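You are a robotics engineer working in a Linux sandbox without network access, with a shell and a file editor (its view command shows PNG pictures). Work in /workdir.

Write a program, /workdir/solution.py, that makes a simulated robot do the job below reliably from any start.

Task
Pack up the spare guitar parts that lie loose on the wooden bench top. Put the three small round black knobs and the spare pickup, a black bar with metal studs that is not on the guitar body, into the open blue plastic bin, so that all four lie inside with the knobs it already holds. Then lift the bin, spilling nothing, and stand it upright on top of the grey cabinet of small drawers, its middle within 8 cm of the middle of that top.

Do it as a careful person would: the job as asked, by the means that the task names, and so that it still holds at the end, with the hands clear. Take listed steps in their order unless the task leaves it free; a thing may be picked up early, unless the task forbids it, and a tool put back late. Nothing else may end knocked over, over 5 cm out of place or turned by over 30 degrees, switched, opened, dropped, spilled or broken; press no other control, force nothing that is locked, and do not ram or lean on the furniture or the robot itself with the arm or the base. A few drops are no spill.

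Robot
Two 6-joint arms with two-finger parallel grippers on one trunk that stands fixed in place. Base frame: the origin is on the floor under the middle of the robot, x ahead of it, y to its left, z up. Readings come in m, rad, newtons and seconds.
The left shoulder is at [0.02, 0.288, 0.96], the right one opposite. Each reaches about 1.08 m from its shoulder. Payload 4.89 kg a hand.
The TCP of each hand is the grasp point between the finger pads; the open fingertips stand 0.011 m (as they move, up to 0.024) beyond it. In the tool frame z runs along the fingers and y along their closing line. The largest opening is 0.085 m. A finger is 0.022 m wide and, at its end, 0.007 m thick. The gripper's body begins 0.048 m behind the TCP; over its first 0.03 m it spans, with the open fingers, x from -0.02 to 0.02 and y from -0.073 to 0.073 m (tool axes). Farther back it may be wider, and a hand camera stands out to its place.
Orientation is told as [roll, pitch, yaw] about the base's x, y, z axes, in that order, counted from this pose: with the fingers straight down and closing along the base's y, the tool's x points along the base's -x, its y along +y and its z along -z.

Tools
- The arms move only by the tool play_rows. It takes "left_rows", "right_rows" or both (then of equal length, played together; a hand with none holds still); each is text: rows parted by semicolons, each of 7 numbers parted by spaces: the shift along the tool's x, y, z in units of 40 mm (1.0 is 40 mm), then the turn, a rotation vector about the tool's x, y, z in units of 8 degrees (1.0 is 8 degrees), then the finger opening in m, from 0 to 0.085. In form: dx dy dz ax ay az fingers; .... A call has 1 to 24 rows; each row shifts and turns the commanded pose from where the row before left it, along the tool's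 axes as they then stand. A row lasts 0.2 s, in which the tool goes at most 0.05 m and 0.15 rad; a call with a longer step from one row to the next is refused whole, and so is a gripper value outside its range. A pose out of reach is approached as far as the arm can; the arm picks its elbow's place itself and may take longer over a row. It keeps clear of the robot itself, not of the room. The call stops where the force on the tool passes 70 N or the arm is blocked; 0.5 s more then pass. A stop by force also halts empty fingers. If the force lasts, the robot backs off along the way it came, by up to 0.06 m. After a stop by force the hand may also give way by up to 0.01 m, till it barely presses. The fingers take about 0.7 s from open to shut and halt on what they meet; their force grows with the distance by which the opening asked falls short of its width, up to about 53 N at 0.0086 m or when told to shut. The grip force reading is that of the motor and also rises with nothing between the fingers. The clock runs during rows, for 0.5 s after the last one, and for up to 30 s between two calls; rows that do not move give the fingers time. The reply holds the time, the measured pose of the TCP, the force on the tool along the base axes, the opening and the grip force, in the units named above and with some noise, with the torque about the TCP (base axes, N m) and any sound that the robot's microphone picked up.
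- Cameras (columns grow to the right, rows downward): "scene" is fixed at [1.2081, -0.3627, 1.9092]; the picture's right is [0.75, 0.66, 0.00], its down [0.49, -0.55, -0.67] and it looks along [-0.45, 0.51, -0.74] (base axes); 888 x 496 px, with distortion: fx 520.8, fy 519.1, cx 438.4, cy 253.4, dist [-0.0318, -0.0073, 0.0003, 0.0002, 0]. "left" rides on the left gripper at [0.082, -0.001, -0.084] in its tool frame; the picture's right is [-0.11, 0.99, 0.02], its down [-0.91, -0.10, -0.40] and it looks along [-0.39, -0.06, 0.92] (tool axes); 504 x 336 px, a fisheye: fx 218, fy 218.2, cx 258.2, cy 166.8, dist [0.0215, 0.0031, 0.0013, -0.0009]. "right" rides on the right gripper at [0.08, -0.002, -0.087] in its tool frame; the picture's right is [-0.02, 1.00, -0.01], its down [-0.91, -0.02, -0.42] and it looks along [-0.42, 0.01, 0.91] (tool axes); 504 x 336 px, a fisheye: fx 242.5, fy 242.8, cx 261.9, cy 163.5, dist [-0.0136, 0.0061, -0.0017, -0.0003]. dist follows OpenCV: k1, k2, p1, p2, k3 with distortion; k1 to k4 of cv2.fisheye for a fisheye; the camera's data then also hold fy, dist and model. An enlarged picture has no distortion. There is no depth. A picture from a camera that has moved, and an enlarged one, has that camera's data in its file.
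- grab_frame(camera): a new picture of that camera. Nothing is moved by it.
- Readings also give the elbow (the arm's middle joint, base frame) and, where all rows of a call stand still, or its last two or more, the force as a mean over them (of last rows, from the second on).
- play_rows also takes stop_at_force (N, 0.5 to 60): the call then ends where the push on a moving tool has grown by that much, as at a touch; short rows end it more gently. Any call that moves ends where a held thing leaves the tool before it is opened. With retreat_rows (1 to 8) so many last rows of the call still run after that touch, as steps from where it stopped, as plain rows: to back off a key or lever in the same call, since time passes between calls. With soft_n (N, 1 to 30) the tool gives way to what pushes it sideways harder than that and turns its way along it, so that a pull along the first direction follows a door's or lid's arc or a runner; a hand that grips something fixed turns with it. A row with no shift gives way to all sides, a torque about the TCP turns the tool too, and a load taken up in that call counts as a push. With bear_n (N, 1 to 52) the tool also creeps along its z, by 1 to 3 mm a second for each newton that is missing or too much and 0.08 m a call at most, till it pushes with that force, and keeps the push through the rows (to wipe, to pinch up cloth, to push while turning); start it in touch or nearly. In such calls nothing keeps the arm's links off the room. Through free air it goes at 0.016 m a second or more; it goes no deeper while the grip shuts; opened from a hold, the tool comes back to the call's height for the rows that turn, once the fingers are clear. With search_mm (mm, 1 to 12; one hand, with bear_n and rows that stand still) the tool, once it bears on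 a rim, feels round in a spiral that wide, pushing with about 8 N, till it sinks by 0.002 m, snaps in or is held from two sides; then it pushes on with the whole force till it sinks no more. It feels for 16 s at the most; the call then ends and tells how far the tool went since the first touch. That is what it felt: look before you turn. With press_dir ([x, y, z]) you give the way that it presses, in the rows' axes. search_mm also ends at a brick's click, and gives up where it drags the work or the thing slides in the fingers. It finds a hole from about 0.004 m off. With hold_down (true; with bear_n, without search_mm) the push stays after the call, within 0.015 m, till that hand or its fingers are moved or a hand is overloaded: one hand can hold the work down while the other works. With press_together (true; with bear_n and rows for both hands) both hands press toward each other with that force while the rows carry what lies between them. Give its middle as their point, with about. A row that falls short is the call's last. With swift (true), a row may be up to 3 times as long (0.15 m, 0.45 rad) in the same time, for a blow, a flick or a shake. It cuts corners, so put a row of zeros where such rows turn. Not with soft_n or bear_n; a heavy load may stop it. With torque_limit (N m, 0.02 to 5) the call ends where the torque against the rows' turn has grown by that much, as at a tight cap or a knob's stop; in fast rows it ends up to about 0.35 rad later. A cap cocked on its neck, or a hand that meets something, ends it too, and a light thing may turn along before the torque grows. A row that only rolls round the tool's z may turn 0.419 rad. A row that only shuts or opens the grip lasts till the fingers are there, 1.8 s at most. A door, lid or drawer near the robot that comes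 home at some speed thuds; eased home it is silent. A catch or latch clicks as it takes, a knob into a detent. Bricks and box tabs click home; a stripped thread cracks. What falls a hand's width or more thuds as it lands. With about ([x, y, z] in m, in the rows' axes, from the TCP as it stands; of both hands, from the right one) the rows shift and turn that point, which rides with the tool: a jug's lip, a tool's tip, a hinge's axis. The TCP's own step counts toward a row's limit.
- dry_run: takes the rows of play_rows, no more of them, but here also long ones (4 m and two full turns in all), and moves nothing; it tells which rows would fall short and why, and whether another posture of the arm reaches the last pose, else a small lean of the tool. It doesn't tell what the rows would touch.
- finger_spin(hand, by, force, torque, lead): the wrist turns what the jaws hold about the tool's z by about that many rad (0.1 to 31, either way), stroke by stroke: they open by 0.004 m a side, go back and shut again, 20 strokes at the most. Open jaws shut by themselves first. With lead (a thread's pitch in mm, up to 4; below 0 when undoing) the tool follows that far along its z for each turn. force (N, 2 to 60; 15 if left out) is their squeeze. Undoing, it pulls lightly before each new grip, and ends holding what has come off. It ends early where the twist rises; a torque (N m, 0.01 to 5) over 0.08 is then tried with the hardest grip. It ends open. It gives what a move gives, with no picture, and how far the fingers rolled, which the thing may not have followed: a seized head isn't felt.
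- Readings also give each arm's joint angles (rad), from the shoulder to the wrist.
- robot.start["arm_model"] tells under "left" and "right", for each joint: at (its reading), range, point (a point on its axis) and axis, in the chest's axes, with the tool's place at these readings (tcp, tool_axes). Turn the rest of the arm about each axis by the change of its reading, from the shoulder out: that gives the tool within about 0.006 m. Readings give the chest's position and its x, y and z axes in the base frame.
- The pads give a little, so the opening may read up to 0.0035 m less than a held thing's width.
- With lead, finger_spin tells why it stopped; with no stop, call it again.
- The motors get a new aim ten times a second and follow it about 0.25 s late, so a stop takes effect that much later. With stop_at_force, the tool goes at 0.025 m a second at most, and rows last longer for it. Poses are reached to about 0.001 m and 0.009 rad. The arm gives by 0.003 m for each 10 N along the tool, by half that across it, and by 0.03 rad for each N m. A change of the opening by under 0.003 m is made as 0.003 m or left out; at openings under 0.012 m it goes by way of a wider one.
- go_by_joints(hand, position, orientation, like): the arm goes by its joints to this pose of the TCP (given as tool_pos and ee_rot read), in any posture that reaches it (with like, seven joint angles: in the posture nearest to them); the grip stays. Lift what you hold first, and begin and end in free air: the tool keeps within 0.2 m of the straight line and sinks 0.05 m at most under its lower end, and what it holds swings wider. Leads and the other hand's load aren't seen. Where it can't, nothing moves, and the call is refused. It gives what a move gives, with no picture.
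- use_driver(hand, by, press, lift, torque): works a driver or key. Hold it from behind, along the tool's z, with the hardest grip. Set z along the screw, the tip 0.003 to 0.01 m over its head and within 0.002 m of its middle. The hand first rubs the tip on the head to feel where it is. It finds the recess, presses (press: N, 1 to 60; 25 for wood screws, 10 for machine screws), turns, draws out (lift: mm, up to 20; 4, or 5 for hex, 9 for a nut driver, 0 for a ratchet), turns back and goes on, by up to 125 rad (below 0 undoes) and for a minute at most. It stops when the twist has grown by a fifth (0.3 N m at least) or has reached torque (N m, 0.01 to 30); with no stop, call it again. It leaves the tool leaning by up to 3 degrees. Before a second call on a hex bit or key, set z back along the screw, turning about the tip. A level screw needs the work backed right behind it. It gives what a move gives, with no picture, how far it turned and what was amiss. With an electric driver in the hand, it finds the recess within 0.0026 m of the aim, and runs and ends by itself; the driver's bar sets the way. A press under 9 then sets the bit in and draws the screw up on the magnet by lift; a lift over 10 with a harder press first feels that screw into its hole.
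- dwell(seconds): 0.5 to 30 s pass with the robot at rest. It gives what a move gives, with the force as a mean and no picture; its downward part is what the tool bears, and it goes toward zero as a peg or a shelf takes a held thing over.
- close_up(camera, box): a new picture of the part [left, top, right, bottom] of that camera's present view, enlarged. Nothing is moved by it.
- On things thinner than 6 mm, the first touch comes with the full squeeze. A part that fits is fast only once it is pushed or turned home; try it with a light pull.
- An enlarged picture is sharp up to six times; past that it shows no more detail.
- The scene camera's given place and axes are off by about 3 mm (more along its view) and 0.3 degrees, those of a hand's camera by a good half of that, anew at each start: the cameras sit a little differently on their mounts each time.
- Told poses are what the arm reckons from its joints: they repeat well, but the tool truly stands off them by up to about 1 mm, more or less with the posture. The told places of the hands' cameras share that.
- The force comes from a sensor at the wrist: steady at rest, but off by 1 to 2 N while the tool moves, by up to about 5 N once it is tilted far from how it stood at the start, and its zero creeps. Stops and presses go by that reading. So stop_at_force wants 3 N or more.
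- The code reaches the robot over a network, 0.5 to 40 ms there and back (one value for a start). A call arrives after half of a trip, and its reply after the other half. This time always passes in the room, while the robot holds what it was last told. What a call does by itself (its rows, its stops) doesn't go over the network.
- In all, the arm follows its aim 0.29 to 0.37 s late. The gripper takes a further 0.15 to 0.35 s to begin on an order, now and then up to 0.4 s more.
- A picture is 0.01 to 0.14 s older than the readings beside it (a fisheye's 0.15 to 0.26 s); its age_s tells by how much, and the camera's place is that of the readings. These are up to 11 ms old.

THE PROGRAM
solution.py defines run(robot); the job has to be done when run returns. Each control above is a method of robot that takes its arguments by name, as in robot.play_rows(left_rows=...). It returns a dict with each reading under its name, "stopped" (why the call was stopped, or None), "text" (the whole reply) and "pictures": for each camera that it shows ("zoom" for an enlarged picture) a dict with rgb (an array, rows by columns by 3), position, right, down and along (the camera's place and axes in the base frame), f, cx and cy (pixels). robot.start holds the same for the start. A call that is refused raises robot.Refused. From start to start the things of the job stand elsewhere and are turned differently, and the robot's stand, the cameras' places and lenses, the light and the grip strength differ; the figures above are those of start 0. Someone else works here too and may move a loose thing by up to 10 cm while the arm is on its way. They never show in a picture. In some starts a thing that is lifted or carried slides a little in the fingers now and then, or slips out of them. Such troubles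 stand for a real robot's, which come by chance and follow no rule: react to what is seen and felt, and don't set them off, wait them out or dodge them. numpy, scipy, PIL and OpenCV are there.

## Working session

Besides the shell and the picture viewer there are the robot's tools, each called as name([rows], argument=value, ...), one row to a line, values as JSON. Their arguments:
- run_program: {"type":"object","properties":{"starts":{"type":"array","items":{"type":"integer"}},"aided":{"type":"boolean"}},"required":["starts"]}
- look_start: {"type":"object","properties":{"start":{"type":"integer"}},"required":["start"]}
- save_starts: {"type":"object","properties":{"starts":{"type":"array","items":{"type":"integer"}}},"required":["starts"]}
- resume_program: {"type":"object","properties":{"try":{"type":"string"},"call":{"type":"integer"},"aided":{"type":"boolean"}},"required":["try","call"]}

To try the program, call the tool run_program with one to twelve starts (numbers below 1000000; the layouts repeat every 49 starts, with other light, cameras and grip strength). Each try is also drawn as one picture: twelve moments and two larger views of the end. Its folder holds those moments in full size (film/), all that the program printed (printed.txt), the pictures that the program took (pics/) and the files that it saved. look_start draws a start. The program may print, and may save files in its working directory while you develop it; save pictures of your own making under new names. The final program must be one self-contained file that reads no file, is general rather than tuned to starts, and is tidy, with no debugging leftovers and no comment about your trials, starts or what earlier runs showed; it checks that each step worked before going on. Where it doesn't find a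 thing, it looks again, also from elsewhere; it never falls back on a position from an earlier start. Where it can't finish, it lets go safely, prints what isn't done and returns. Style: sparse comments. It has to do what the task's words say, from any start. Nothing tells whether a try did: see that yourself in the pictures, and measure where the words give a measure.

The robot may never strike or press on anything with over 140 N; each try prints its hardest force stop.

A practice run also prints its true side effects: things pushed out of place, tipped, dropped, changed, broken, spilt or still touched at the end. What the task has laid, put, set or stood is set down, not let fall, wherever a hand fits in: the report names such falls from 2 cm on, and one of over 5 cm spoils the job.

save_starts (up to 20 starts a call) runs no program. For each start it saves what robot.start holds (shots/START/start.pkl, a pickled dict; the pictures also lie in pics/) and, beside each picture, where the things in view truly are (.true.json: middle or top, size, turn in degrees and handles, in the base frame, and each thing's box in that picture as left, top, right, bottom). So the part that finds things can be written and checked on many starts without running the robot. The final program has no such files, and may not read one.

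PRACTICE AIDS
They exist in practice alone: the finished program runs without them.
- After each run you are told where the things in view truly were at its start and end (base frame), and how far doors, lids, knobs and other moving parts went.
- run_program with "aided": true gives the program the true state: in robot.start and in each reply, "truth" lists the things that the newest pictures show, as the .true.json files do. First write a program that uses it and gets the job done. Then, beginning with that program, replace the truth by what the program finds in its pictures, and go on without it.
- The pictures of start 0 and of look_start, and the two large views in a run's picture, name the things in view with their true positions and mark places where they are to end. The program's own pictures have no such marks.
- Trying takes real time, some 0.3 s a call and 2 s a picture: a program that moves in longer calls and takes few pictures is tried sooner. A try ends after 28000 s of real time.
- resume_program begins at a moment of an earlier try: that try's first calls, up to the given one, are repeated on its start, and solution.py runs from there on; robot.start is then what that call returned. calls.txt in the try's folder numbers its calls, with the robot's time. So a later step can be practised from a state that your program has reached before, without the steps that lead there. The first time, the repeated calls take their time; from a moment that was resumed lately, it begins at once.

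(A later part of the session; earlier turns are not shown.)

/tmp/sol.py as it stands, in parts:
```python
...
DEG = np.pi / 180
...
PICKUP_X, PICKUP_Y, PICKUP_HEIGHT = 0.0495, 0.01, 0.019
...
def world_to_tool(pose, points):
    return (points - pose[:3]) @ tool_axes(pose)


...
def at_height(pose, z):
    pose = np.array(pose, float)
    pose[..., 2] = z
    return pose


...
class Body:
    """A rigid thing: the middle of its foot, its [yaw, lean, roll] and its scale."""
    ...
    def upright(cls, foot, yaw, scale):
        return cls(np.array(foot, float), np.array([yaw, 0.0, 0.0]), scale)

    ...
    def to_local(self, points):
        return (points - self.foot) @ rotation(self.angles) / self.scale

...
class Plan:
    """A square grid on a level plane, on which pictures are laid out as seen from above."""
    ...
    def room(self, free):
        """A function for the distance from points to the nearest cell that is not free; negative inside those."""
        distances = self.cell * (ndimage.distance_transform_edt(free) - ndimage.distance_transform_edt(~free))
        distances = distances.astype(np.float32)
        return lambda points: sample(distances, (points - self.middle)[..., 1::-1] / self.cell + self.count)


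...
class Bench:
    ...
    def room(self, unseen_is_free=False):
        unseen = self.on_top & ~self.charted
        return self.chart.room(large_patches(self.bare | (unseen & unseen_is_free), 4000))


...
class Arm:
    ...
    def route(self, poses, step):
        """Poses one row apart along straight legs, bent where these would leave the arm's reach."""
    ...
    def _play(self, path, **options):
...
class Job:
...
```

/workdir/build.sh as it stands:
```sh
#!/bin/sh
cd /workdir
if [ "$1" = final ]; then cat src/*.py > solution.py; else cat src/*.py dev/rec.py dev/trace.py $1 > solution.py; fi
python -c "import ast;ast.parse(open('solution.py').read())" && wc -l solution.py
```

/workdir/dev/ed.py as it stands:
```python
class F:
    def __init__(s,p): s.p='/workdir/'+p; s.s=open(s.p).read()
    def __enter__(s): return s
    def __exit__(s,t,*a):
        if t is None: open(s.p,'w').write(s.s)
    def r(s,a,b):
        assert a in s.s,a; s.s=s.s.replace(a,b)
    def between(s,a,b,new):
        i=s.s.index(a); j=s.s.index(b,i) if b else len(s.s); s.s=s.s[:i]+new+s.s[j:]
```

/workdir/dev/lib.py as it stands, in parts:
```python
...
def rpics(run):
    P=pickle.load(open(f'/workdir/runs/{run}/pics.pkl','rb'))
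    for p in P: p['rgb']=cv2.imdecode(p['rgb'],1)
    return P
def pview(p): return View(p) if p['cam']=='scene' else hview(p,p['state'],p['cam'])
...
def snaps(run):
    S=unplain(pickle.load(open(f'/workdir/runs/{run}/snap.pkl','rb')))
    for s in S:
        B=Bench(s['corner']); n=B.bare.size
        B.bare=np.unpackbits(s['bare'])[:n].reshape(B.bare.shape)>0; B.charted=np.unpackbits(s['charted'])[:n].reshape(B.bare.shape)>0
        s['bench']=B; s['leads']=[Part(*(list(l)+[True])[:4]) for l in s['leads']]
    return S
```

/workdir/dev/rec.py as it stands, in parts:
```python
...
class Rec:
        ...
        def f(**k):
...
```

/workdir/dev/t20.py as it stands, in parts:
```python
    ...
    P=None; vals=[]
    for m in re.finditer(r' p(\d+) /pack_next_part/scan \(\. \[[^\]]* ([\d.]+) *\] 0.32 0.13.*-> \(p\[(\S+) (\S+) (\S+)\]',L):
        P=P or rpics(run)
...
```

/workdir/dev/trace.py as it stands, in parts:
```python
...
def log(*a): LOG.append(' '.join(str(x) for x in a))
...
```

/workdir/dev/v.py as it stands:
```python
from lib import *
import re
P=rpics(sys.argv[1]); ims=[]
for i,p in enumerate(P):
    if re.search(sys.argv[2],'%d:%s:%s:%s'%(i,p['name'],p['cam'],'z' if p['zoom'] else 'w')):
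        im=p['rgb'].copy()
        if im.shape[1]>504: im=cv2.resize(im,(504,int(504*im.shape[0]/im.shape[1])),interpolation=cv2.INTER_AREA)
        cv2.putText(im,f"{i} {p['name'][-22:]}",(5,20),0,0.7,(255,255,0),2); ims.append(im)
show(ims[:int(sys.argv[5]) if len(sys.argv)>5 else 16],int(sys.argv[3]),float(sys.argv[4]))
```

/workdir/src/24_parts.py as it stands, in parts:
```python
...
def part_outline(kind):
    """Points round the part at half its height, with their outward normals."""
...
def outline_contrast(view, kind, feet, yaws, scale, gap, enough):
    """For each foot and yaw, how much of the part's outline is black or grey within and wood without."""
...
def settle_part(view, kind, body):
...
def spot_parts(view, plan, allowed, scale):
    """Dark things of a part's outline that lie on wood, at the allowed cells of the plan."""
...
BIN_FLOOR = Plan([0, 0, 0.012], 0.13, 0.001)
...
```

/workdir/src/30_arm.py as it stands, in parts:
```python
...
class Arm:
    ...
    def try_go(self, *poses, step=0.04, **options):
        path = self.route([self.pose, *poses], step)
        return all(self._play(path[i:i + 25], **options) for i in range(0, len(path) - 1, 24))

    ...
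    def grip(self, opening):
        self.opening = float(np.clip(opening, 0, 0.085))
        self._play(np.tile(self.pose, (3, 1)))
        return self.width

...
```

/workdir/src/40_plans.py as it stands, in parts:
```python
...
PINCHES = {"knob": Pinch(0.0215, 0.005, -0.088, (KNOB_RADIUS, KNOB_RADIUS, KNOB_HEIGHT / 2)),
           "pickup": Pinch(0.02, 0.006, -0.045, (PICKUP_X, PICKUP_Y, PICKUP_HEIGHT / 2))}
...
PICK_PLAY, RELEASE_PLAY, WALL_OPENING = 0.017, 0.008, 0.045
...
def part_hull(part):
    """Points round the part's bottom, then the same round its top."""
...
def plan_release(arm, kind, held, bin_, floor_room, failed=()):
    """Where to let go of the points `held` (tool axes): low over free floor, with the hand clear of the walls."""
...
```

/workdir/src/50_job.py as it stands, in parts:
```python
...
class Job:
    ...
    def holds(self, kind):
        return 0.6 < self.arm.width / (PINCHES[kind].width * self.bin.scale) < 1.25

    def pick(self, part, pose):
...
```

View /workdir/view/t.png

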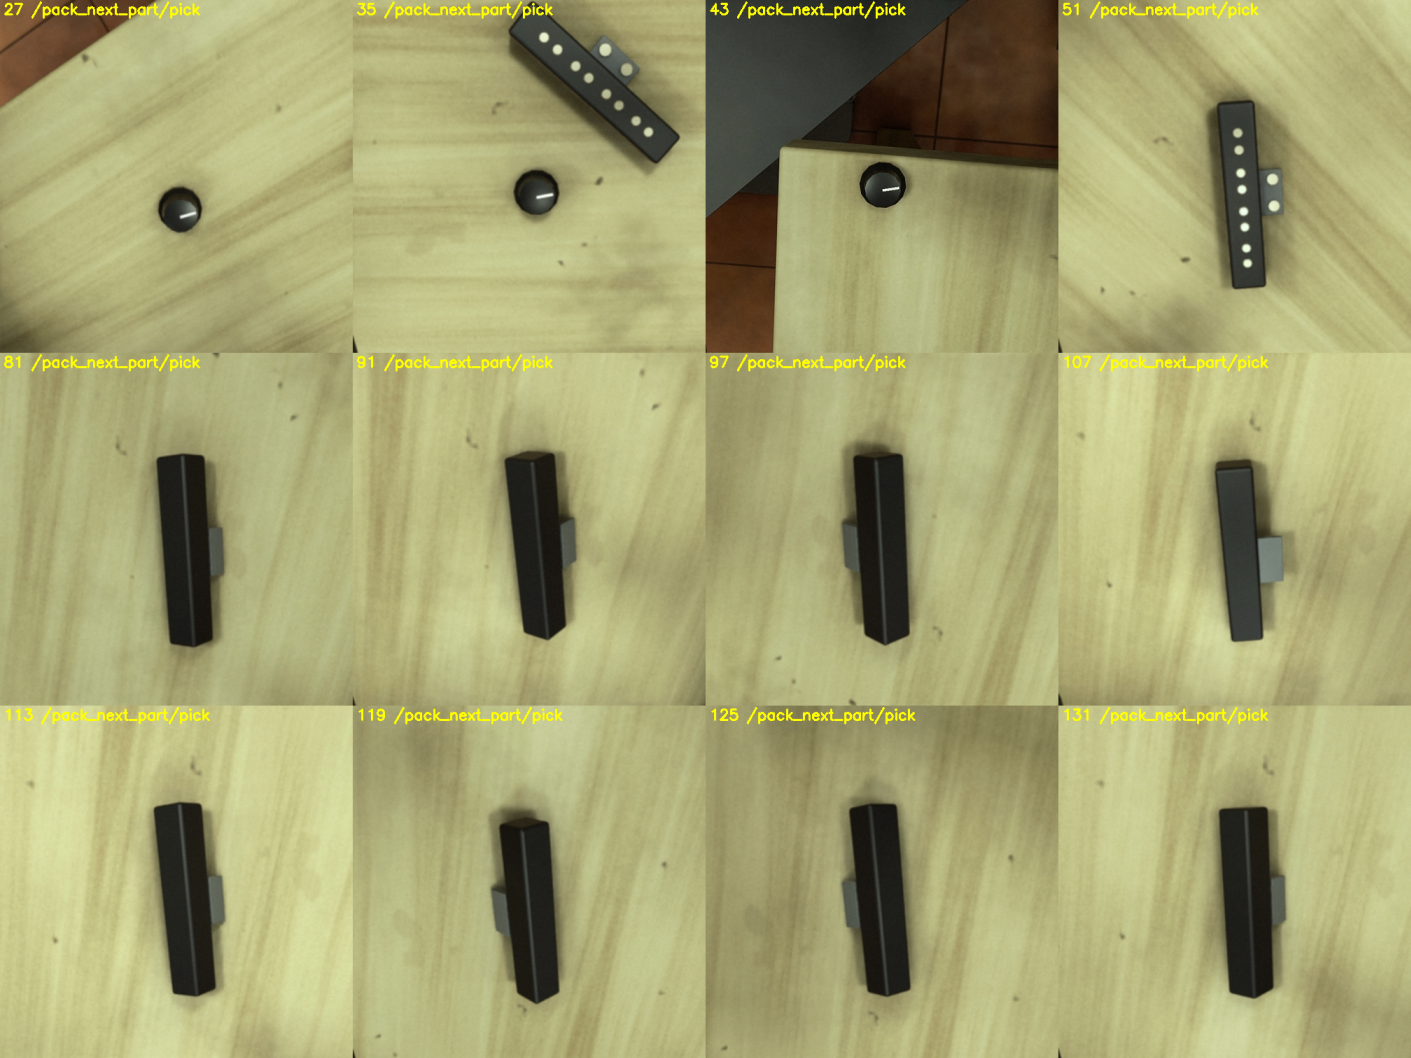

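```bash
cd /workdir && grep -v "bin B\|let_go\|survey\|shift_bin/transfer\|/scan\|find_\|/pick" runs/031_start54/log.txt | sed 's#/pack_next_part##' | cut -c1-150 | tail -36; grep -A4 "599 p108" runs/031_start53/log.txt | cut -c1-200; grep -n " 59[89]\.\| 60[0-3]\." runs/031_start53/calls.txt | cut -c1-200; cat dev/end.py; cd dev; python v.py 031_start54 '(put_in_bin|grip_bin):(left|right)|(measure_bin|check_shelved):(left|right):z' 4 0.8
```

```text
  171 p30 /count_part (.) -> None 
  186 p32 /transfer_for  -> (1.6473 right k[0.399 0.300 0]2.35 [0.3985 0.2961 0.8278][-90. -12.   0.]) cpu 3.1
  229 p36 /put_in_bin/feel_down (right [ 0.8289 -0.1092  0.8334][-79. -18.  12.]) -> 1.9893e-05 
  230 p36 /put_in_bin/grip (right 0.02678) -> 0.0265 
  233 p36 /put_in_bin (. knob .) -> None 
  233 p36  (.) -> None cpu 5.2
  236 p38 /count_part/measure_bin (.) -> 0.000505 
  236 p38 /count_part (.) -> None 
  251 p40 /transfer_for  -> (2.1652 right k[0.475 0.173 0]2.35 [0.4753 0.1733 0.8267][0. 0. 0.]) cpu 3.6
  295 p44 /put_in_bin/feel_down (right [ 0.8035 -0.1075  0.8371][-34.  -6.  18.]) -> 1.8561e-05 
  297 p44 /put_in_bin/grip (right 0.02678) -> 0.0265 
  299 p44 /put_in_bin (. knob .) -> None 
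  299 p44  (.) -> None cpu 5.9
  303 p46 /count_part/measure_bin (.) -> 0.000564 
  303 p46 /count_part (.) -> None 
  308 p48 /transfer_for  -> (2.7493 right p[0.542 0.145 66]2.35 [0.5439 0.1489 0.8288][ 66. -12.   0.]) cpu 3.2
  341 p52 /put_in_bin/feel_down (right [ 0.8127 -0.1327  0.8457][-19.   0.   6.]) -> -0.00011442 
  342 p52 /put_in_bin/grip (right 0.02547) -> 0.0255 
  345 p52 /put_in_bin (. pickup .) -> None 
  345 p52  (.) -> None cpu 5.6
  349 p54 /count_part/measure_bin (.) -> 0.002377 
  349 p54 /count_part (.) -> None 
  349 p54 /shelve_bin/plan_shelving  -> (1.1166 left [ 0.7456 -0.1312  0.8932][-124.   40.    0.] [0.916  0.5634 1.1696][-21.  40.   0.]) cpu 2.9
  349 p54 /shelve_bin/plan_shelving  -> (inf right None None) cpu 2.9
  375 p54 /shelve_bin/carry_bin/grip_bin/feel_down (left [ 0.7456 -0.1312  0.8932][-124.   40.    0.]) -> 5.1783e-05 
  376 p54 /shelve_bin/carry_bin/grip_bin/upward_force (left) -> 1.5 
  378 p54 /shelve_bin/carry_bin/grip_bin/grip (left 0) -> 0.0027 
  380 p56 /shelve_bin/carry_bin/grip_bin (. left [ 0.7456 -0.1312  0.8932][-124.   40.    0.]) -> 1.5 
  383 p56 /shelve_bin/carry_bin/upward_force (left) -> -4.6 
   [405] play_rows stopped in row 4 (left hand): the force on the tool changed by as much as was asked; the commanded p {}
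  405 p56 /shelve_bin/carry_bin/feel_down (left [0.916  0.5634 1.1446][-21.  40.   0.]) -> 0.057623 
  410 p56 /shelve_bin/carry_bin/settle (left) -> None 
  414 p56 /shelve_bin/carry_bin/grip (left 0.045) -> 0.0449 
  418 p56 /shelve_bin/carry_bin  -> None 
  418 p56 /shelve_bin (.) -> None cpu 6.5
  422 p59 /check_shelved (.) -> None 
  599 p108 /pack_next_part/pick/grip (right 0) -> 0.0232 
  601 p108 /pack_next_part/pick !! the right arm did not reach its aim
  601 p108 /pack_next_part !! the right arm did not reach its aim
   [610] play_rows stopped in row 7 (right hand): the force on the tool changed by as much as was asked; the commanded  {}
  610 p108 /let_go/feel_down (right [0.6048 0.0514 0.9341][53.  0.  0.]) -> 0.013768 
311:311 598.6 s play_rows
312:312 601.1 s play_rows
313:313 601.9 s play_rows
314:314 602.8 s play_rows
# last look into the bin and last look at the cabinet, for each run
from lib import *
ims=[]
for r in sorted(glob.glob('/workdir/runs/'+sys.argv[1]+'_*')):
    run=r.split('/')[-1]; P=rpics(run); S=snaps(run)
    M=[p for p in P if 'measure_bin' in p['name'] and p['zoom']]; C=[p for p in P if 'check_shelved' in p['name'] and p['zoom']]
    if M:
        b=next((s['bin'] for s in S if s['clock']>=M[-1]['state']['clock']),S[-1]['bin']); v=pview(M[-1])
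        im=sample(M[-1]['rgb'],v.project(b.to_world(grid(np.linspace(-.14,.14,300),np.linspace(-.093,.093,200),[0.012])[:,:,0])))
        im=(255*(im/255.)**0.7).astype(np.uint8)
    else: im=np.zeros((300,200,3),np.uint8)
    im=np.hstack([im,cv2.resize((C or P)[-1]['rgb'],(300,300),interpolation=cv2.INTER_AREA)])
    cv2.putText(im,run,(205,20),0,0.6,(255,255,0),2); ims.append(im)
show(ims,3)
```

View /workdir/view/t.png

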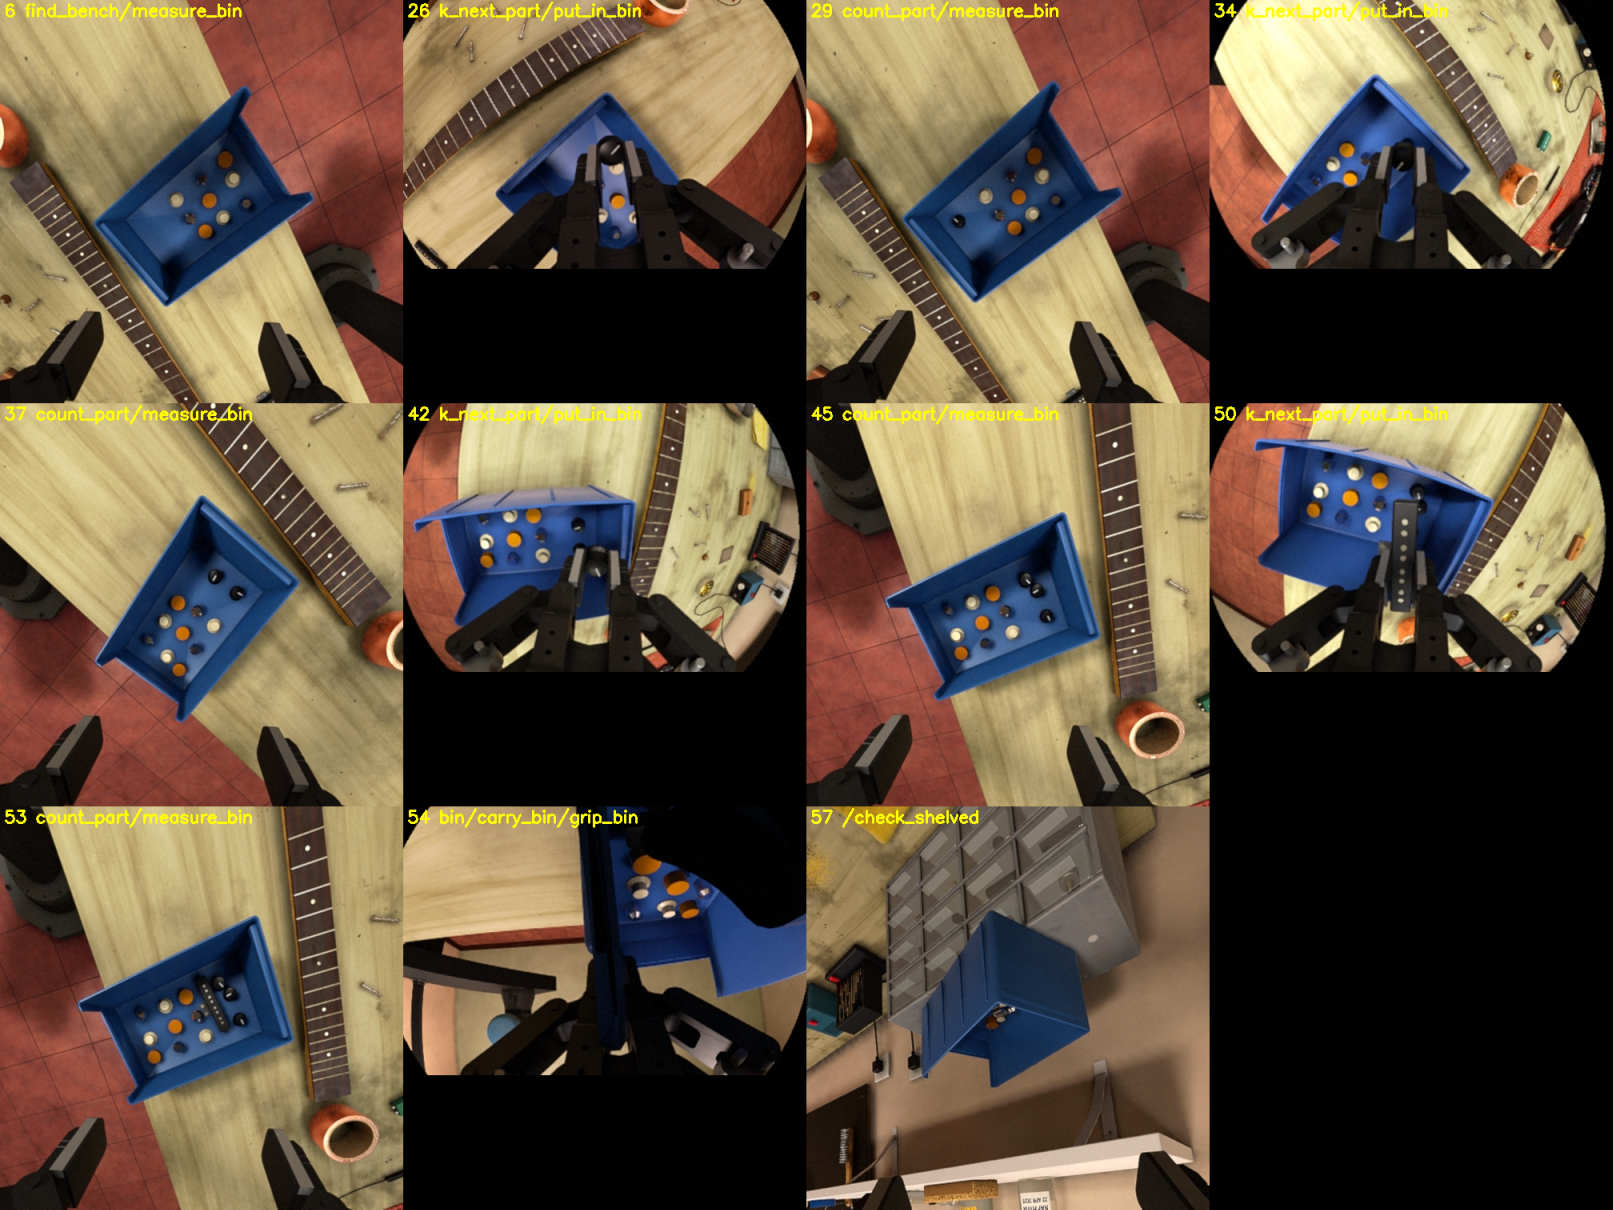

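```bash
cd /workdir; ls runs/031_start54/film; grep -h "shelve_bin/carry_bin/feel_down" runs/0{20,27,29,31}_*/log.txt | sed 's/.*\]\[//' | awk '{printf "%s %s | ", $(NF-3), $NF}'; echo; cat dev/watch.py; tail -22 runs/031_start54/calls.txt | tr '\n' ';'
```

```text
00_0s.png
01_23s.png
02_50s.png
03_66s.png
04_93s.png
05_126s.png
06_157s.png
07_205s.png
08_249s.png
09_288s.png
10_361s.png
11_423s.png
45. 0.029038 | 35. 0.032823 | 50. 0.036022 | 55. 0.026115 | 55. 0.027313 | 40. 0.045541 | 45. 0.029091 | 40. 0.026405 | 45. 0.052392 | 55. 0.026708 | 45. 0.028274 | 50. 0.027813 | 55. 0.035321 | 55. 0.03101 | 55. 0.028533 | 55. 0.040865 | 55. 0.031164 | 40. 0.026786 | 40. 0.028857 | 70. 0.026896 | 50. 0.028937 | 55. 0.034171 | 55. 0.02784 | 55. 0.038354 | 55. 0.039065 | 50. 0.032673 | 45. 0.02878 | 40. 0.02784 | 50. 0.025724 | 55. 0.039453 | 55. 0.028962 | 40. 0.057623 | 55. 0.029374 | 55. 0.046381 | 50. 0.0466 | 55. 0.036591 | 50. 0.036722 | 40. 0.034892 | 50. 0.030441 | 

_ga=Rec.__getattr__
def _watch(s,n):
    f=_ga(s,n)
    def g(**k):
        r=f(**k)
        if 'carry_bin' in s.tag and r.get('truth') and n in('play_rows','dwell') and named(r['truth'],'knob bin'):
            b=named(r['truth'],'knob bin')[0]; h=np.array(b['handles'][0])-b['centre']; B=Body.upright(b['centre'],np.arctan2(h[1],h[0]),1)
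            ks=[t for t in r['truth'] if t['name'].endswith(' knob')]
            log('   W %.1f'%r['clock'],'tilt',b['tilt'],'tcp-c',B.to_local(np.array(r['left_tool_pos'])).round(3),'F',r['left_force'],'T',r['left_torque'],'w',r['left_width'],'meanxy',B.to_local(np.array([t['centre'] for t in ks])).mean(0)[:2].round(3) if ks else '',[t.get('tilt') for t in ks])
        return r
    return g
Rec.__getattr__=_watch
171 370.6 s play_rows;172 374.6 s play_rows;173 375.8 s dwell;174 378.5 s play_rows;175 379.6 s dwell;176 379.6 s grab_frame;177 379.7 s grab_frame;178 381.7 s play_rows;179 382.9 s dwell;180 389.6 s play_rows;181 391.8 s play_rows;182 403.3 s play_rows;183 404.8 s play_rows;184 410.2 s play_rows;185 413.6 s play_rows;186 417.9 s play_rows;187 421.1 s play_rows;188 422.1 s dwell;189 422.1 s grab_frame;190 422.2 s close_up;191 422.2 s grab_frame;192 423.2 s play_rows;
```

View /workdir/runs/031_start54/film.png

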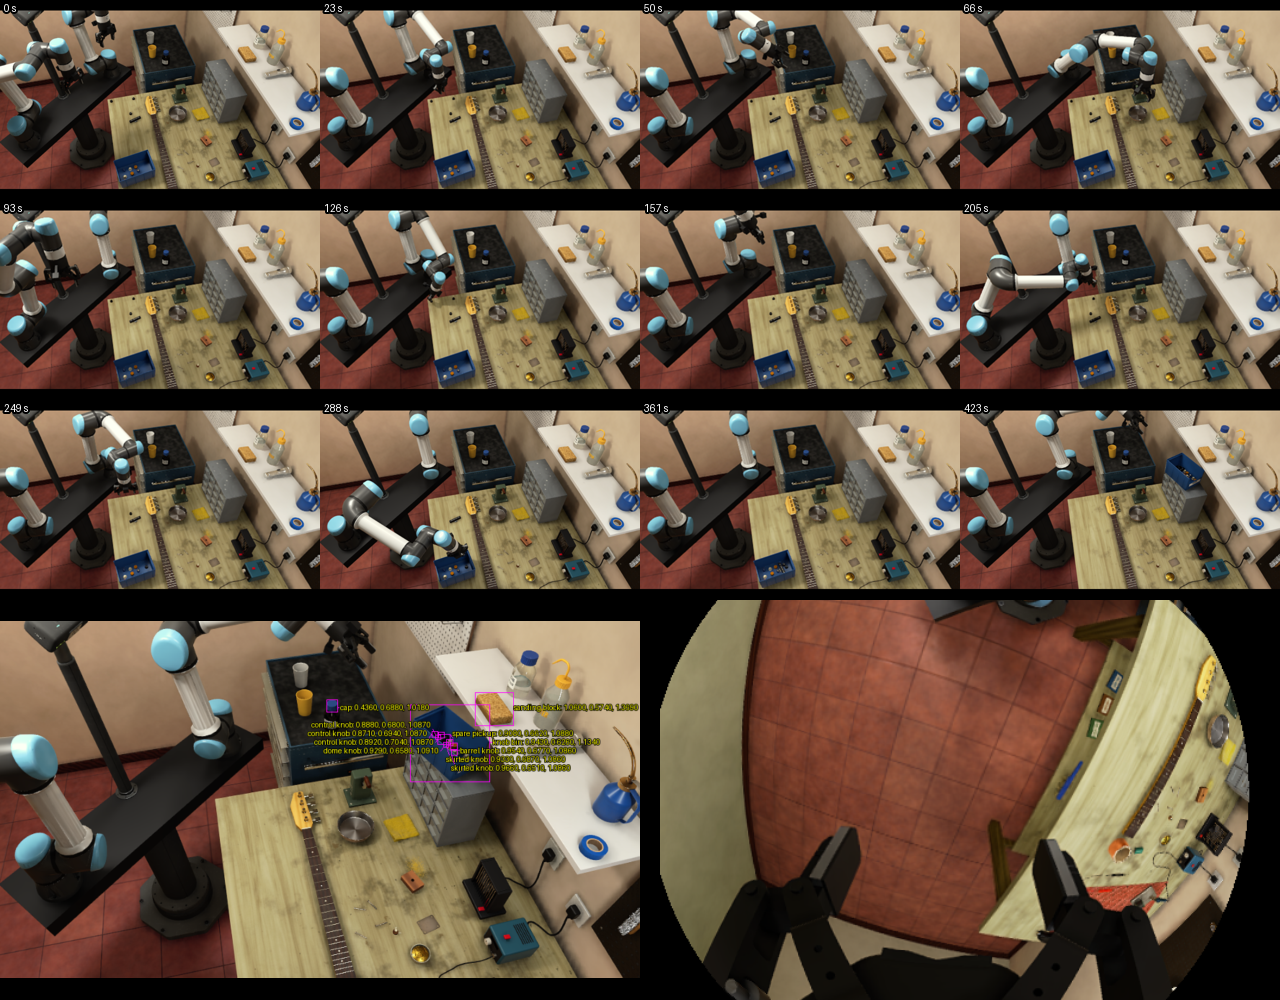

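```bash
cd /workdir && cat > /tmp/peek.py <<'E'
import numpy as np
def run(robot):
    r=robot.dwell(seconds=0.5); T={}
    for c in('scene','left'):
        g=robot.grab_frame(camera=c)
        for t in g['truth']: T[(t['name'],tuple(np.round(t.get('centre',[0]),2)))]=t
    b=[t for t in T.values() if t['name']=='knob bin'][0]
    print('tilt',b['tilt'],'c',b['centre'],'tcp',r['left_tool_pos'],r['left_ee_rot'],'F',r['left_force'],'T',r['left_torque'],'w',r['left_width'],r['left_grip_force'],[t.get('tilt') for t in T.values() if t['name'].endswith(' knob')])
E
cp /tmp/peek.py solution.py
```

```text
(no output)
```

resume_program(try="031_start54", call=179, aided=true)

```text
start 54: the program ran to its end; ended at 384 s after 3 calls; force stops 0; side effects: knob bin is still touched; picture: runs/032_start54/film.png
truly, at the start (base frame, m): control knob middle [0.274, 0.177, 0.805], turned 142.0 degrees; knob bin middle [0.797, -0.169, 0.856], turned -34.0 degrees; control knob middle [0.399, 0.297, 0.805], turned -123.0 degrees; control knob middle [0.476, 0.17, 0.805], turned 22.0 degrees; spare pickup middle [0.543, 0.143, 0.806], turned 65.0 degrees; parts cabinet top top [0.962, 0.645, 1.076], turned -42.0 degrees
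truly, at the end (base frame, m): knob bin middle [0.797, -0.171, 0.871], turned -34.0 degrees; control knob middle [0.828, -0.105, 0.821], turned -116.0 degrees; control knob middle [0.805, -0.102, 0.823], turned -9.0 degrees; spare pickup middle [0.812, -0.137, 0.824], turned -28.0 degrees; parts cabinet top top [0.962, 0.645, 1.076], turned -42.0 degrees; barrel knob middle [0.773, -0.145, 0.824], turned -112.0 degrees; skirted knob middle [0.752, -0.174, 0.826], turned 107.0 degrees; dome knob middle [0.803, -0.159, 0.825], turned -65.0 degrees; dome knob middle [0.728, -0.204, 0.83], turned -35.0 degrees; barrel knob middle [0.783, -0.192, 0.824], turned 153.0 degrees; skirted knob middle [0.758, -0.232, 0.826], turned 12.0 degrees; dome knob middle [0.805, -0.216, 0.826], turned -159.0 degrees; skirted knob middle [0.834, -0.178, 0.821], turned -19.0 degrees; barrel knob middle [0.779, -0.252, 0.825], turned 60.0 degrees; bass neck middle [0.773, 0.113, 0.816], turned -42.0 degrees; neck screw middle [1.009, 0.02, 0.8], turned 7.0 degrees
truly, parts that move: E tuning key turns from 0 (shut) to 360 (open) degrees: -0 at the start, -0 to -0 on the way, -0 at the end; A tuning key turns from 0 (shut) to 360 (open) degrees: -0 at the start, -0 to -0 on the way, -0 at the end; D tuning key turns from 0 (shut) to 360 (open) degrees: -0 at the start, -0 to -0 on the way, -0 at the end; G tuning key turns from 0 (shut) to 360 (open) degrees: -0 at the start, -0 to -0 on the way, -0 at the end; winder crank turns from 0 (shut) to 360 (open) degrees: 0 at the start, 0 to 0 on the way, 0 at the end; winder bobbin turns from 0 (shut) to 360 (open) degrees: 0 at the start, 0 to 0 on the way, 0 at the end; top left parts cabinet drawer slides from 0 (shut) to 116 (open) mm: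 0 at the start, 0 to 0 on the way, 0 at the end; top second parts cabinet drawer slides from 0 (shut) to 116 (open) mm: 0 at the start, 0 to 0 on the way, 0 at the end
tilt 3 c [0.797, -0.171, 0.871] tcp [0.7447, -0.1307, 0.9175] [-0.009, -0.702, -2.162] F [-0.7, -0.6, -4.4] T [0.41, 0.15, 0.02] w 0.0027 51.2 [3, 3, 3, 3, 3, 3, 3, 3, 3, 3, 3, 3]
```

resume_program(try="031_start54", call=181, aided=true)

```text
start 54: the program ran to its end; ended at 393 s after 3 calls; force stops 0; side effects: dome knob tipped; knob bin is still touched; picture: runs/033_start54/film.png
truly, at the start (base frame, m): control knob middle [0.274, 0.177, 0.805], turned 142.0 degrees; knob bin middle [0.797, -0.169, 0.856], turned -34.0 degrees; control knob middle [0.399, 0.297, 0.805], turned -123.0 degrees; control knob middle [0.476, 0.17, 0.805], turned 22.0 degrees; spare pickup middle [0.543, 0.143, 0.806], turned 65.0 degrees; parts cabinet top top [0.962, 0.645, 1.076], turned -42.0 degrees
truly, at the end (base frame, m): control knob middle [0.92, 0.415, 1.093], turned 12.0 degrees; knob bin middle [0.912, 0.327, 1.147], turned 29.0 degrees; control knob middle [0.898, 0.421, 1.092], turned -33.0 degrees; control knob middle [0.902, 0.4, 1.094], turned 58.0 degrees; spare pickup middle [0.907, 0.373, 1.097], turned 31.0 degrees; parts cabinet top top [0.962, 0.645, 1.076], turned -42.0 degrees; barrel knob middle [0.925, 0.338, 1.098], turned -42.0 degrees; dome knob middle [0.921, 0.358, 1.101], turned 26.0 degrees; skirted knob middle [0.946, 0.327, 1.099], turned 169.0 degrees; dome knob middle [0.96, 0.314, 1.103], turned 4.0 degrees; barrel knob middle [0.952, 0.357, 1.096], turned -156.0 degrees; dome knob middle [0.97, 0.333, 1.101], turned -84.0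 degrees; skirted knob middle [0.942, 0.377, 1.095], turned 38.0 degrees; skirted knob middle [0.983, 0.304, 1.101], turned 64.0 degrees; barrel knob middle [0.993, 0.282, 1.103], turned 107.0 degrees; winder crank middle [0.733, 0.476, 0.937], turned to 0.0 degrees (shut 0.0, open 360.0)
truly, parts that move: winder crank turns from 0 (shut) to 360 (open) degrees: 0 at the start, 0 to 0 on the way, 0 at the end; top right parts cabinet drawer slides from 0 (shut) to 116 (open) mm: 0 at the start, 0 to 0 on the way, 0 at the end
tilt 5 c [0.912, 0.327, 1.147] tcp [0.8514, 0.3, 1.2101] [-0.002, -0.704, -1.052] F [0.2, -0.3, -4.3] T [-0.02, 0.46, -0.05] w 0.0027 51.3 [5, 5, 5, 5, 10, 5, 95, 5, 5, 5, 5, 5]
```

resume_program(try="031_start54", call=182, aided=true)

```text
start 54: the program ran to its end; ended at 404 s after 3 calls; force stops 0; side effects: dome knob tipped; knob bin is still touched; picture: runs/034_start54/film.png
truly, at the start (base frame, m): control knob middle [0.274, 0.177, 0.805], turned 142.0 degrees; knob bin middle [0.797, -0.169, 0.856], turned -34.0 degrees; control knob middle [0.399, 0.297, 0.805], turned -123.0 degrees; control knob middle [0.476, 0.17, 0.805], turned 22.0 degrees; spare pickup middle [0.543, 0.143, 0.806], turned 65.0 degrees; parts cabinet top top [0.962, 0.645, 1.076], turned -42.0 degrees
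truly, at the end (base frame, m): control knob middle [0.896, 0.697, 1.093], turned 51.0 degrees; knob bin middle [0.945, 0.623, 1.147], turned 68.0 degrees; control knob middle [0.892, 0.674, 1.094], turned 97.0 degrees; spare pickup middle [0.913, 0.656, 1.097], turned 70.0 degrees; parts cabinet top top [0.962, 0.645, 1.076], turned -42.0 degrees; barrel knob middle [0.949, 0.639, 1.098], turned -3.0 degrees; dome knob middle [0.933, 0.653, 1.101], turned 65.0 degrees; skirted knob middle [0.972, 0.644, 1.099], turned -152.0 degrees; dome knob middle [0.991, 0.644, 1.102], turned 40.0 degrees; barrel knob middle [0.958, 0.671, 1.096], turned -117.0 degrees; dome knob middle [0.987, 0.664, 1.101], turned -46.0 degrees; skirted knob middle [0.937, 0.681, 1.095], turned 77.0 degrees; skirted knob middle [1.015, 0.649, 1.101], turned 103.0 degrees; barrel knob middle [1.037, 0.639, 1.102], turned 145.0 degrees; top third parts cabinet drawer middle [0.992, 0.612, 1.028], slid to 0.0 (shut 0.0, open 0.116); top second parts cabinet drawer middle [0.925, 0.671, 1.028], slid to 0.0 (shut 0.0, open 0.116)
truly, parts that move: winder crank turns from 0 (shut) to 360 (open) degrees: 0 at the start, 0 to 0 on the way, 0 at the end; top right parts cabinet drawer slides from 0 (shut) to 116 (open) mm: 0 at the start, 0 to 0 on the way, 0 at the end; top third parts cabinet drawer slides from 0 (shut) to 116 (open) mm: 0 at the start, 0 to 0 on the way, 0 at the end; top second parts cabinet drawer slides from 0 (shut) to 116 (open) mm: 0 at the start, 0 to 0 on the way, 0 at the end; second third parts cabinet drawer slides from 0 (shut) to 116 (open) mm: 0 at the start, 0 to 0 on the way, 0 at the end
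tilt 4 c [0.945, 0.623, 1.147] tcp [0.9159, 0.5635, 1.21] [-0.002, -0.696, -0.375] F [1.0, -0.5, -5.4] T [-0.3, 0.28, -0.06] w 0.0027 50.4 [4, 10, 4, 94, 4, 4, 4, 4, 4, 4, 4]
```

```bash
cd /workdir/dev && python resume.py 031_start54 349 'dict()' && cd .. && cat > /tmp/x.py <<'E'
def run(robot):
    j=Job(robot); arm=j.arms[0]; arm.opening=0
    def peek(tag):
        r=arm.reading; T={}
        for c in('left',):
            for t in robot.grab_frame(camera=c)['truth']: T[(t['name'],tuple(np.round(t.get('centre',[0]),2)))]=t
        b=[t for t in T.values() if t['name']=='knob bin'][0]; h=np.array(b['handles'][0])-b['centre']; B=Body.upright(b['centre'],np.arctan2(h[1],h[0]),1)
        ks=[t for t in T.values() if t['name'].endswith(' knob') and 'control' not in t['name']]
        print(tag,'%.1f'%r['clock'],'tilt',b['tilt'],B.to_local(np.array(r['left_tool_pos'])).round(3),'w',r['left_width'],len(ks),B.to_local(np.array([t['centre'] for t in ks])).mean(0)[:2].round(3),max(t['tilt'] for t in ks))
    start=np.array([0.7456,-0.1312,0.8932,-124*DEG,40*DEG,0]); end=np.array([0.916,0.5634,1.21,-21*DEG,40*DEG,0])
    raised=at_height(start,1.21)
    way=arm.route([raised,end],0.025); path=arm.route([arm.pose,raised,way[-12]],0.025)
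    peek(0)
    for i in range(0,len(path)-1,3):
        arm._play(path[i:i+4]); peek(i+3)
E
./build.sh "/tmp/res.py /tmp/x.py"
```

```text
349.0 ['166 349.0 s dwell\n']
1778 solution.py
```

resume_program(try="031_start54", call=179, aided=true)

```text
start 54: the program ran to its end; ended at 400 s after 26 calls; force stops 0; side effects: knob bin is still touched; picture: runs/035_start54/film.png
truly, at the start (base frame, m): control knob middle [0.274, 0.177, 0.805], turned 142.0 degrees; knob bin middle [0.797, -0.169, 0.856], turned -34.0 degrees; control knob middle [0.399, 0.297, 0.805], turned -123.0 degrees; control knob middle [0.476, 0.17, 0.805], turned 22.0 degrees; spare pickup middle [0.543, 0.143, 0.806], turned 65.0 degrees; parts cabinet top top [0.962, 0.645, 1.076], turned -42.0 degrees
truly, at the end (base frame, m): control knob middle [0.919, 0.416, 1.09], turned 37.0 degrees; knob bin middle [0.911, 0.327, 1.147], turned 29.0 degrees; control knob middle [0.897, 0.42, 1.09], turned -38.0 degrees; control knob middle [0.9, 0.397, 1.092], turned 61.0 degrees; spare pickup middle [0.907, 0.372, 1.096], turned 34.0 degrees; parts cabinet top top [0.962, 0.645, 1.076], turned -42.0 degrees; skirted knob middle [0.947, 0.312, 1.101], turned -145.0 degrees; barrel knob middle [0.94, 0.337, 1.098], turned 49.0 degrees; dome knob middle [0.929, 0.357, 1.098], turned 7.0 degrees; barrel knob middle [0.953, 0.356, 1.096], turned 158.0 degrees; dome knob middle [0.966, 0.338, 1.101], turned -121.0 degrees; skirted knob middle [0.975, 0.318, 1.101], turned 78.0 degrees; skirted knob middle [0.941, 0.377, 1.094], turned 39.0 degrees; dome knob middle [0.983, 0.299, 1.105], turned 30.0 degrees; barrel knob middle [0.993, 0.28, 1.105], turned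 128.0 degrees; winder crank middle [0.733, 0.476, 0.937], turned to 0.0 degrees (shut 0.0, open 360.0)
truly, parts that move: winder crank turns from 0 (shut) to 360 (open) degrees: 0 at the start, 0 to 0 on the way, 0 at the end
0 383.9 tilt 3 [-0.004 -0.066  0.046] w 0.0027 9 [ 0.029 -0.001] 3
3 385.9 tilt 4 [-0.004 -0.066  0.053] w 0.0027 9 [0.019 0.042] 4
6 388.3 tilt 3 [-0.005 -0.066  0.052] w 0.0027 9 [0.019 0.043] 3
9 389.6 tilt 3 [-0.004 -0.067  0.052] w 0.0027 9 [0.019 0.043] 3
12 390.9 tilt 3 [-0.004 -0.066  0.052] w 0.0027 9 [0.019 0.043] 3
15 392.2 tilt 4 [-0.005 -0.066  0.055] w 0.0027 9 [0.019 0.044] 4
18 393.6 tilt 4 [-0.005 -0.067  0.055] w 0.0027 9 [0.019 0.043] 4
21 394.9 tilt 5 [-0.006 -0.066  0.061] w 0.0027 9 [0.021 0.043] 5
24 396.2 tilt 5 [-0.005 -0.067  0.06 ] w 0.0027 9 [0.021 0.043] 5
27 397.5 tilt 6 [-0.006 -0.067  0.066] w 0.0027 9 [0.021 0.043] 6
30 398.8 tilt 6 [-0.005 -0.066  0.066] w 0.0027 9 [0.021 0.043] 6
33 400.1 tilt 6 [-0.006 -0.066  0.065] w 0.0027 9 [0.021 0.043] 6
```

```bash
cd /workdir && cat > solution.py <<'E'
def run(robot):
    print(robot.start['text'][:900])
E
```

```text
(no output)
```

resume_program(try="031_start53", call=312)

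```text
start 53: the program ran to its end; ended at 601 s after 0 calls; force stops 0; side effects: spare pickup is still touched; picture: runs/036_start53/film.png
truly, at the start (base frame, m): control knob middle [0.393, 0.201, 0.912], turned -117.0 degrees; knob bin middle [0.825, -0.171, 0.97], turned -157.0 degrees; control knob middle [0.395, 0.356, 0.912], turned -92.0 degrees; control knob middle [0.493, 0.257, 0.912], turned -64.0 degrees; spare pickup middle [0.512, 0.101, 0.913], turned -106.0 degrees; parts cabinet top top [0.981, 0.756, 1.22], turned -40.0 degrees
truly, at the end (base frame, m): control knob middle [0.718, -0.154, 0.916], turned -96.0 degrees; knob bin middle [0.744, -0.052, 0.97], turned 143.0 degrees; control knob middle [0.658, -0.097, 0.916], turned -25.0 degrees; control knob middle [0.687, -0.123, 0.916], turned 119.0 degrees; spare pickup middle [0.608, 0.052, 1.055], turned -128.0 degrees; parts cabinet top top [0.981, 0.756, 1.22], turned -40.0 degrees; dome knob middle [0.733, -0.07, 0.918], turned 112.0 degrees; barrel knob middle [0.758, -0.03, 0.915], turned -29.0 degrees; barrel knob middle [0.767, -0.083, 0.915], turned 66.0 degrees; skirted knob middle [0.792, -0.052, 0.915], turned -76.0 degrees; dome knob middle [0.821, -0.019, 0.918], turned 143.0 degrees; bass neck middle [0.789, 0.145, 0.925], turned -40.0 degrees; cap middle [0.349, 0.73, 1.152], turned -92.0 degrees; E tuning key middle [0.615, 0.373, 0.916], turned to -0.0 degrees (shut 0.0, open 360.0); A tuning key middle [0.579, 0.403, 0.916], turned to -0.0 degrees (shut 0.0, open 360.0); neck screw middle [0.982, 0.103, 0.907], turned 31.0 degrees
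truly, parts that move: E tuning key turns from 0 (shut) to 360 (open) degrees: -0 at the start, -0 to -0 on the way, -0 at the end; A tuning key turns from 0 (shut) to 360 (open) degrees: -0 at the start, -0 to -0 on the way, -0 at the end; D tuning key turns from 0 (shut) to 360 (open) degrees: -0 at the start, -0 to -0 on the way, -0 at the end; G tuning key turns from 0 (shut) to 360 (open) degrees: -0 at the start, -0 to -0 on the way, -0 at the end; winder crank turns from 0 (shut) to 360 (open) degrees: 0 at the start, 0 to 0 on the way, 0 at the end; winder bobbin turns from 0 (shut) to 360 (open) degrees: 0 at the start, 0 to 0 on the way, 0 at the end; top left parts cabinet drawer slides from 0 (shut) to 132 (open) mm: 0 at the start, 0 to 0 on the way, 0 at the end; top second parts cabinet drawer slides from 0 (shut) to 132 (open) mm: 0 at the start, 0 to 0 on the way, 0 at the end
clock: 601.1
left_tool_pos: [0.3771, 0.5675, 1.4592]
left_ee_rot: [-0.003, 0.002, 0.438]
left_force: [0.3, -0.7, 0.4]
left_torque: [0.09, 0.04, -0.01]
left_width: 0.0851
left_grip_force: 0.0
left_joint angles: [-0.829, -0.017, 0.0, 0.649, 0.628, 1.569, -0.393]
left_elbow: [0.0599, 0.41, 1.3849]
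right_tool_pos: [0.6054, 0.0509, 1.0841]
right_ee_rot: [0.018, -0.001, 0.911]
right_force: [-0.5, -0.1, -1.0]
right_torque: [0.01, -0.08, 0.01]
right_width: 0.0198
right_grip_force: 75.4
right_joint angles: [0.52, 0.534, 0.0, 1.035, 1.564, 1.553, -0.391]
right_elbow: [0.244, -0.3071, 1.3262]
right joints allow a turn about the tool's z of: [3.316, -2.618]
chest position: [0.0003, -0.0, 0.9601]
chest axes: [[1.0, 0.0, -0.0001], [0.0, 1.0, 0.0], [0.0001, 0.0, 1.0]]
```

```bash
cd /workdir && cp -r src /tmp/src_before && cat > /tmp/e.py <<'E'
import sys; sys.path.insert(0,'dev')
from ed import F
with F('src/24_parts.py') as f:
    f.r('def part_outline(kind):','def part_outline(kind, bulge=1.0):')
    f.r('* [PICKUP_X, PICKUP_Y, PICKUP_HEIGHT / 2]','* [PICKUP_X, bulge * PICKUP_Y, bulge * PICKUP_HEIGHT / 2]')
    f.r('def outline_contrast(view, kind, feet,','def outline_contrast(view, outline, feet,')
    f.r('''    points, normals = part_outline(kind)
    scores = []''','''    points, normals = outline
    scores = []''')
    f.r('def settle_part(view, kind, body):','def settle_part(view, kind, outline, body):')
    f.r('outline_contrast(view, kind, feet, yaws, body.scale, 0.002, 3)','outline_contrast(view, outline, feet, yaws, body.scale, 0.002, 3)')
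    f.r('''    for kind, yaws in (("pickup", np.arange(0, 180, 6) * DEG), ("knob", np.zeros(1))) if len(feet) else ():
        scores = outline_contrast(view, kind, feet,''','''    for kind, bulge in (("pickup", 1), ("pickup", ON_EDGE), ("knob", 1)) if len(feet) else ():
        outline, yaws = part_outline(kind, bulge), np.arange(0, 180, 6 if kind == "pickup" else 180) * DEG
        scores = outline_contrast(view, outline, feet,''')
    f.r('settle_part(view, kind, Body.upright','settle_part(view, kind, outline, Body.upright')
    f.r('fit = outline_contrast(view, kind, body','fit = outline_contrast(view, outline, body')
    f.r('''        scores[taken] = 0
''','''        scores[taken] = 0
''')
    f.r('''WORTH_A_LOOK, SURE =''','''ON_EDGE = 1.38  # how much wider a part is when it lies propped on an edge
WORTH_A_LOOK, SURE =''')
with F('src/40_plans.py') as f:
    f.r('''def crowding(''','''def pick_opening(part):
    return PINCHES[part.kind].width * part.body.scale * (1 if part.face_up else ON_EDGE) + PICK_PLAY


def crowding(''')
    f.r('arm.outline(width + PICK_PLAY)','arm.outline(pick_opening(part))')
    f.r('def plan_release(arm, kind, held, bin_,','def plan_release(arm, kind, held, opening, bin_,')
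    f.r('''    opening, row = PINCHES[kind].width * bin_.scale + RELEASE_PLAY, PINCHES[kind].row
''','')
    f.r('bin_.scale - row, 0, 0.025','bin_.scale - PINCHES[kind].row, 0, 0.025')
    f.r('''            release = plan_release(arm, part.kind, world_to_tool(pick.pose, part_hull(part)), bin_, floor_room)
''','''            held, opening = world_to_tool(pick.pose, part_hull(part)), pick_opening(part) - PICK_PLAY + RELEASE_PLAY
            release = plan_release(arm, part.kind, held, opening, bin_, floor_room)
''')
with F('src/50_job.py') as f:
    f.r('return 0.6 < self.arm.width / (PINCHES[kind].width * self.bin.scale) < 1.25','return self.arm.width > 0.6 * PINCHES[kind].width * self.bin.scale')
    f.r('arm.opening = PINCHES[part.kind].width * part.body.scale + PICK_PLAY','arm.opening = pick_opening(part)')
    f.r('''        arm.grip(0)
        if not self.holds(part.kind):''','''        if arm.grip(0) > opening - 0.011 or not self.holds(part.kind):''')
    f.r('''        floor_room = BIN_FLOOR.room(~self.contents)
        for _ in range(6):
            pose = plan_release(arm, kind, held, self.bin,''','''        floor_room = BIN_FLOOR.room(~self.contents)
        opening = max(PINCHES[kind].width * self.bin.scale, arm.width) + RELEASE_PLAY
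        for _ in range(6):
            pose = plan_release(arm, kind, held, opening, self.bin,''')
    f.r('self.release(PINCHES[kind].width * self.bin.scale + RELEASE_PLAY)','self.release(opening)')
with F('src/30_arm.py') as f:
    f.r('''        if self.try_go(*poses, **options):
            return
        if not''','''        if self.try_go(*poses, **options):
            return
        nearly_there = not self.reading["stopped"] and np.linalg.norm(self.pose[:3] - poses[-1][:3]) < 0.02
        if nearly_there and self.try_go(poses[-1], **options):
            return
        if not''')
E
python /tmp/e.py; awk 'length>120' src/*.py; cd dev; cat > t22.py <<'E'
from lib import *
import re
for run in sys.argv[1:]:
    L=open(f'/workdir/runs/{run}/log.txt').read(); P=rpics(run); S=snaps(run); print(run)
    place=None
    for i,p in enumerate(P):
        m=re.search(r' p%d /pack_next_part/scan \(\. \[[^\]]* ([\d.]+) *\] 0.32 0.13.*-> \(p\[(\S+) (\S+) (\S+)\]'%(i+1),L)
        if m: place=np.array([float(m[2]),float(m[3]),float(m[1])])
        if place is None or not p['zoom'] or not(m or p['name'].endswith('pick')): continue
        b=min(S,key=lambda s:abs(s['clock']-p['state']['clock']))['bin']; v=pview(p); plan=Plan(place,0.06,0.002)
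        R=spot_parts(v,plan,np.ones(plan.points.shape[:2],bool),b.scale)
        print('  ',i,'scan' if m else 'pick',' '.join('%s[%.0f %.0f %.0f]%.2f%s'%(r.kind[0],*(r.body.foot[:2]*1000),r.body.yaw/DEG,r.score,'^'*int(r.face_up)) for r in R if r.score>0.4))
E
python t22.py 031_start63 031_start53
```

```text
031_start63
   49 scan p[402 130 96]1.68^
   51 pick p[401 134 96]1.70^
   79 scan p[510 105 151]0.86
   81 pick p[512 104 153]0.81
   89 scan p[509 100 152]0.54
   91 pick p[513 101 153]0.72
   95 scan p[508 99 151]0.50
   97 pick p[503 105 152]0.81 k[541 84 0]0.77^
   101 scan p[508 101 151]0.88
   103 scan p[498 91 152]1.03
   105 scan p[496 64 153]1.03
   107 pick p[505 60 153]0.71
   111 scan p[501 59 153]0.48
   113 pick p[503 62 151]0.76
   117 scan p[499 58 149]0.44 p[502 61 150]0.62
   119 pick p[493 65 150]0.63 k[531 43 0]0.90^
   123 scan p[494 59 150]0.50
   125 pick p[495 64 148]0.81
   129 scan p[493 55 148]0.57
   131 pick p[500 54 148]0.42 p[501 57 152]0.78
031_start53
   47 scan p[515 97 74]1.72^
   49 pick p[517 103 74]1.74^
   75 scan p[612 46 49]0.56
   77 pick p[616 54 48]0.73 k[586 23 0]0.88
   81 scan p[608 49 48]0.42 p[611 47 49]0.82
   83 pick p[614 52 47]0.89
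   87 scan p[606 50 52]0.46 p[609 48 52]0.80
   89 pick p[613 56 50]0.80 k[585 23 0]0.86
   93 scan p[606 50 52]0.48
   99 scan p[609 48 52]0.55
   101 pick p[609 48 49]0.89 k[636 80 0]0.83^
   105 scan p[608 52 54]0.49
   107 pick p[611 56 53]0.79
   129 scan p[597 57 53]1.03
   131 pick p[599 61 53]1.03
   135 scan p[595 63 53]1.02
   137 pick p[593 66 53]1.03
```

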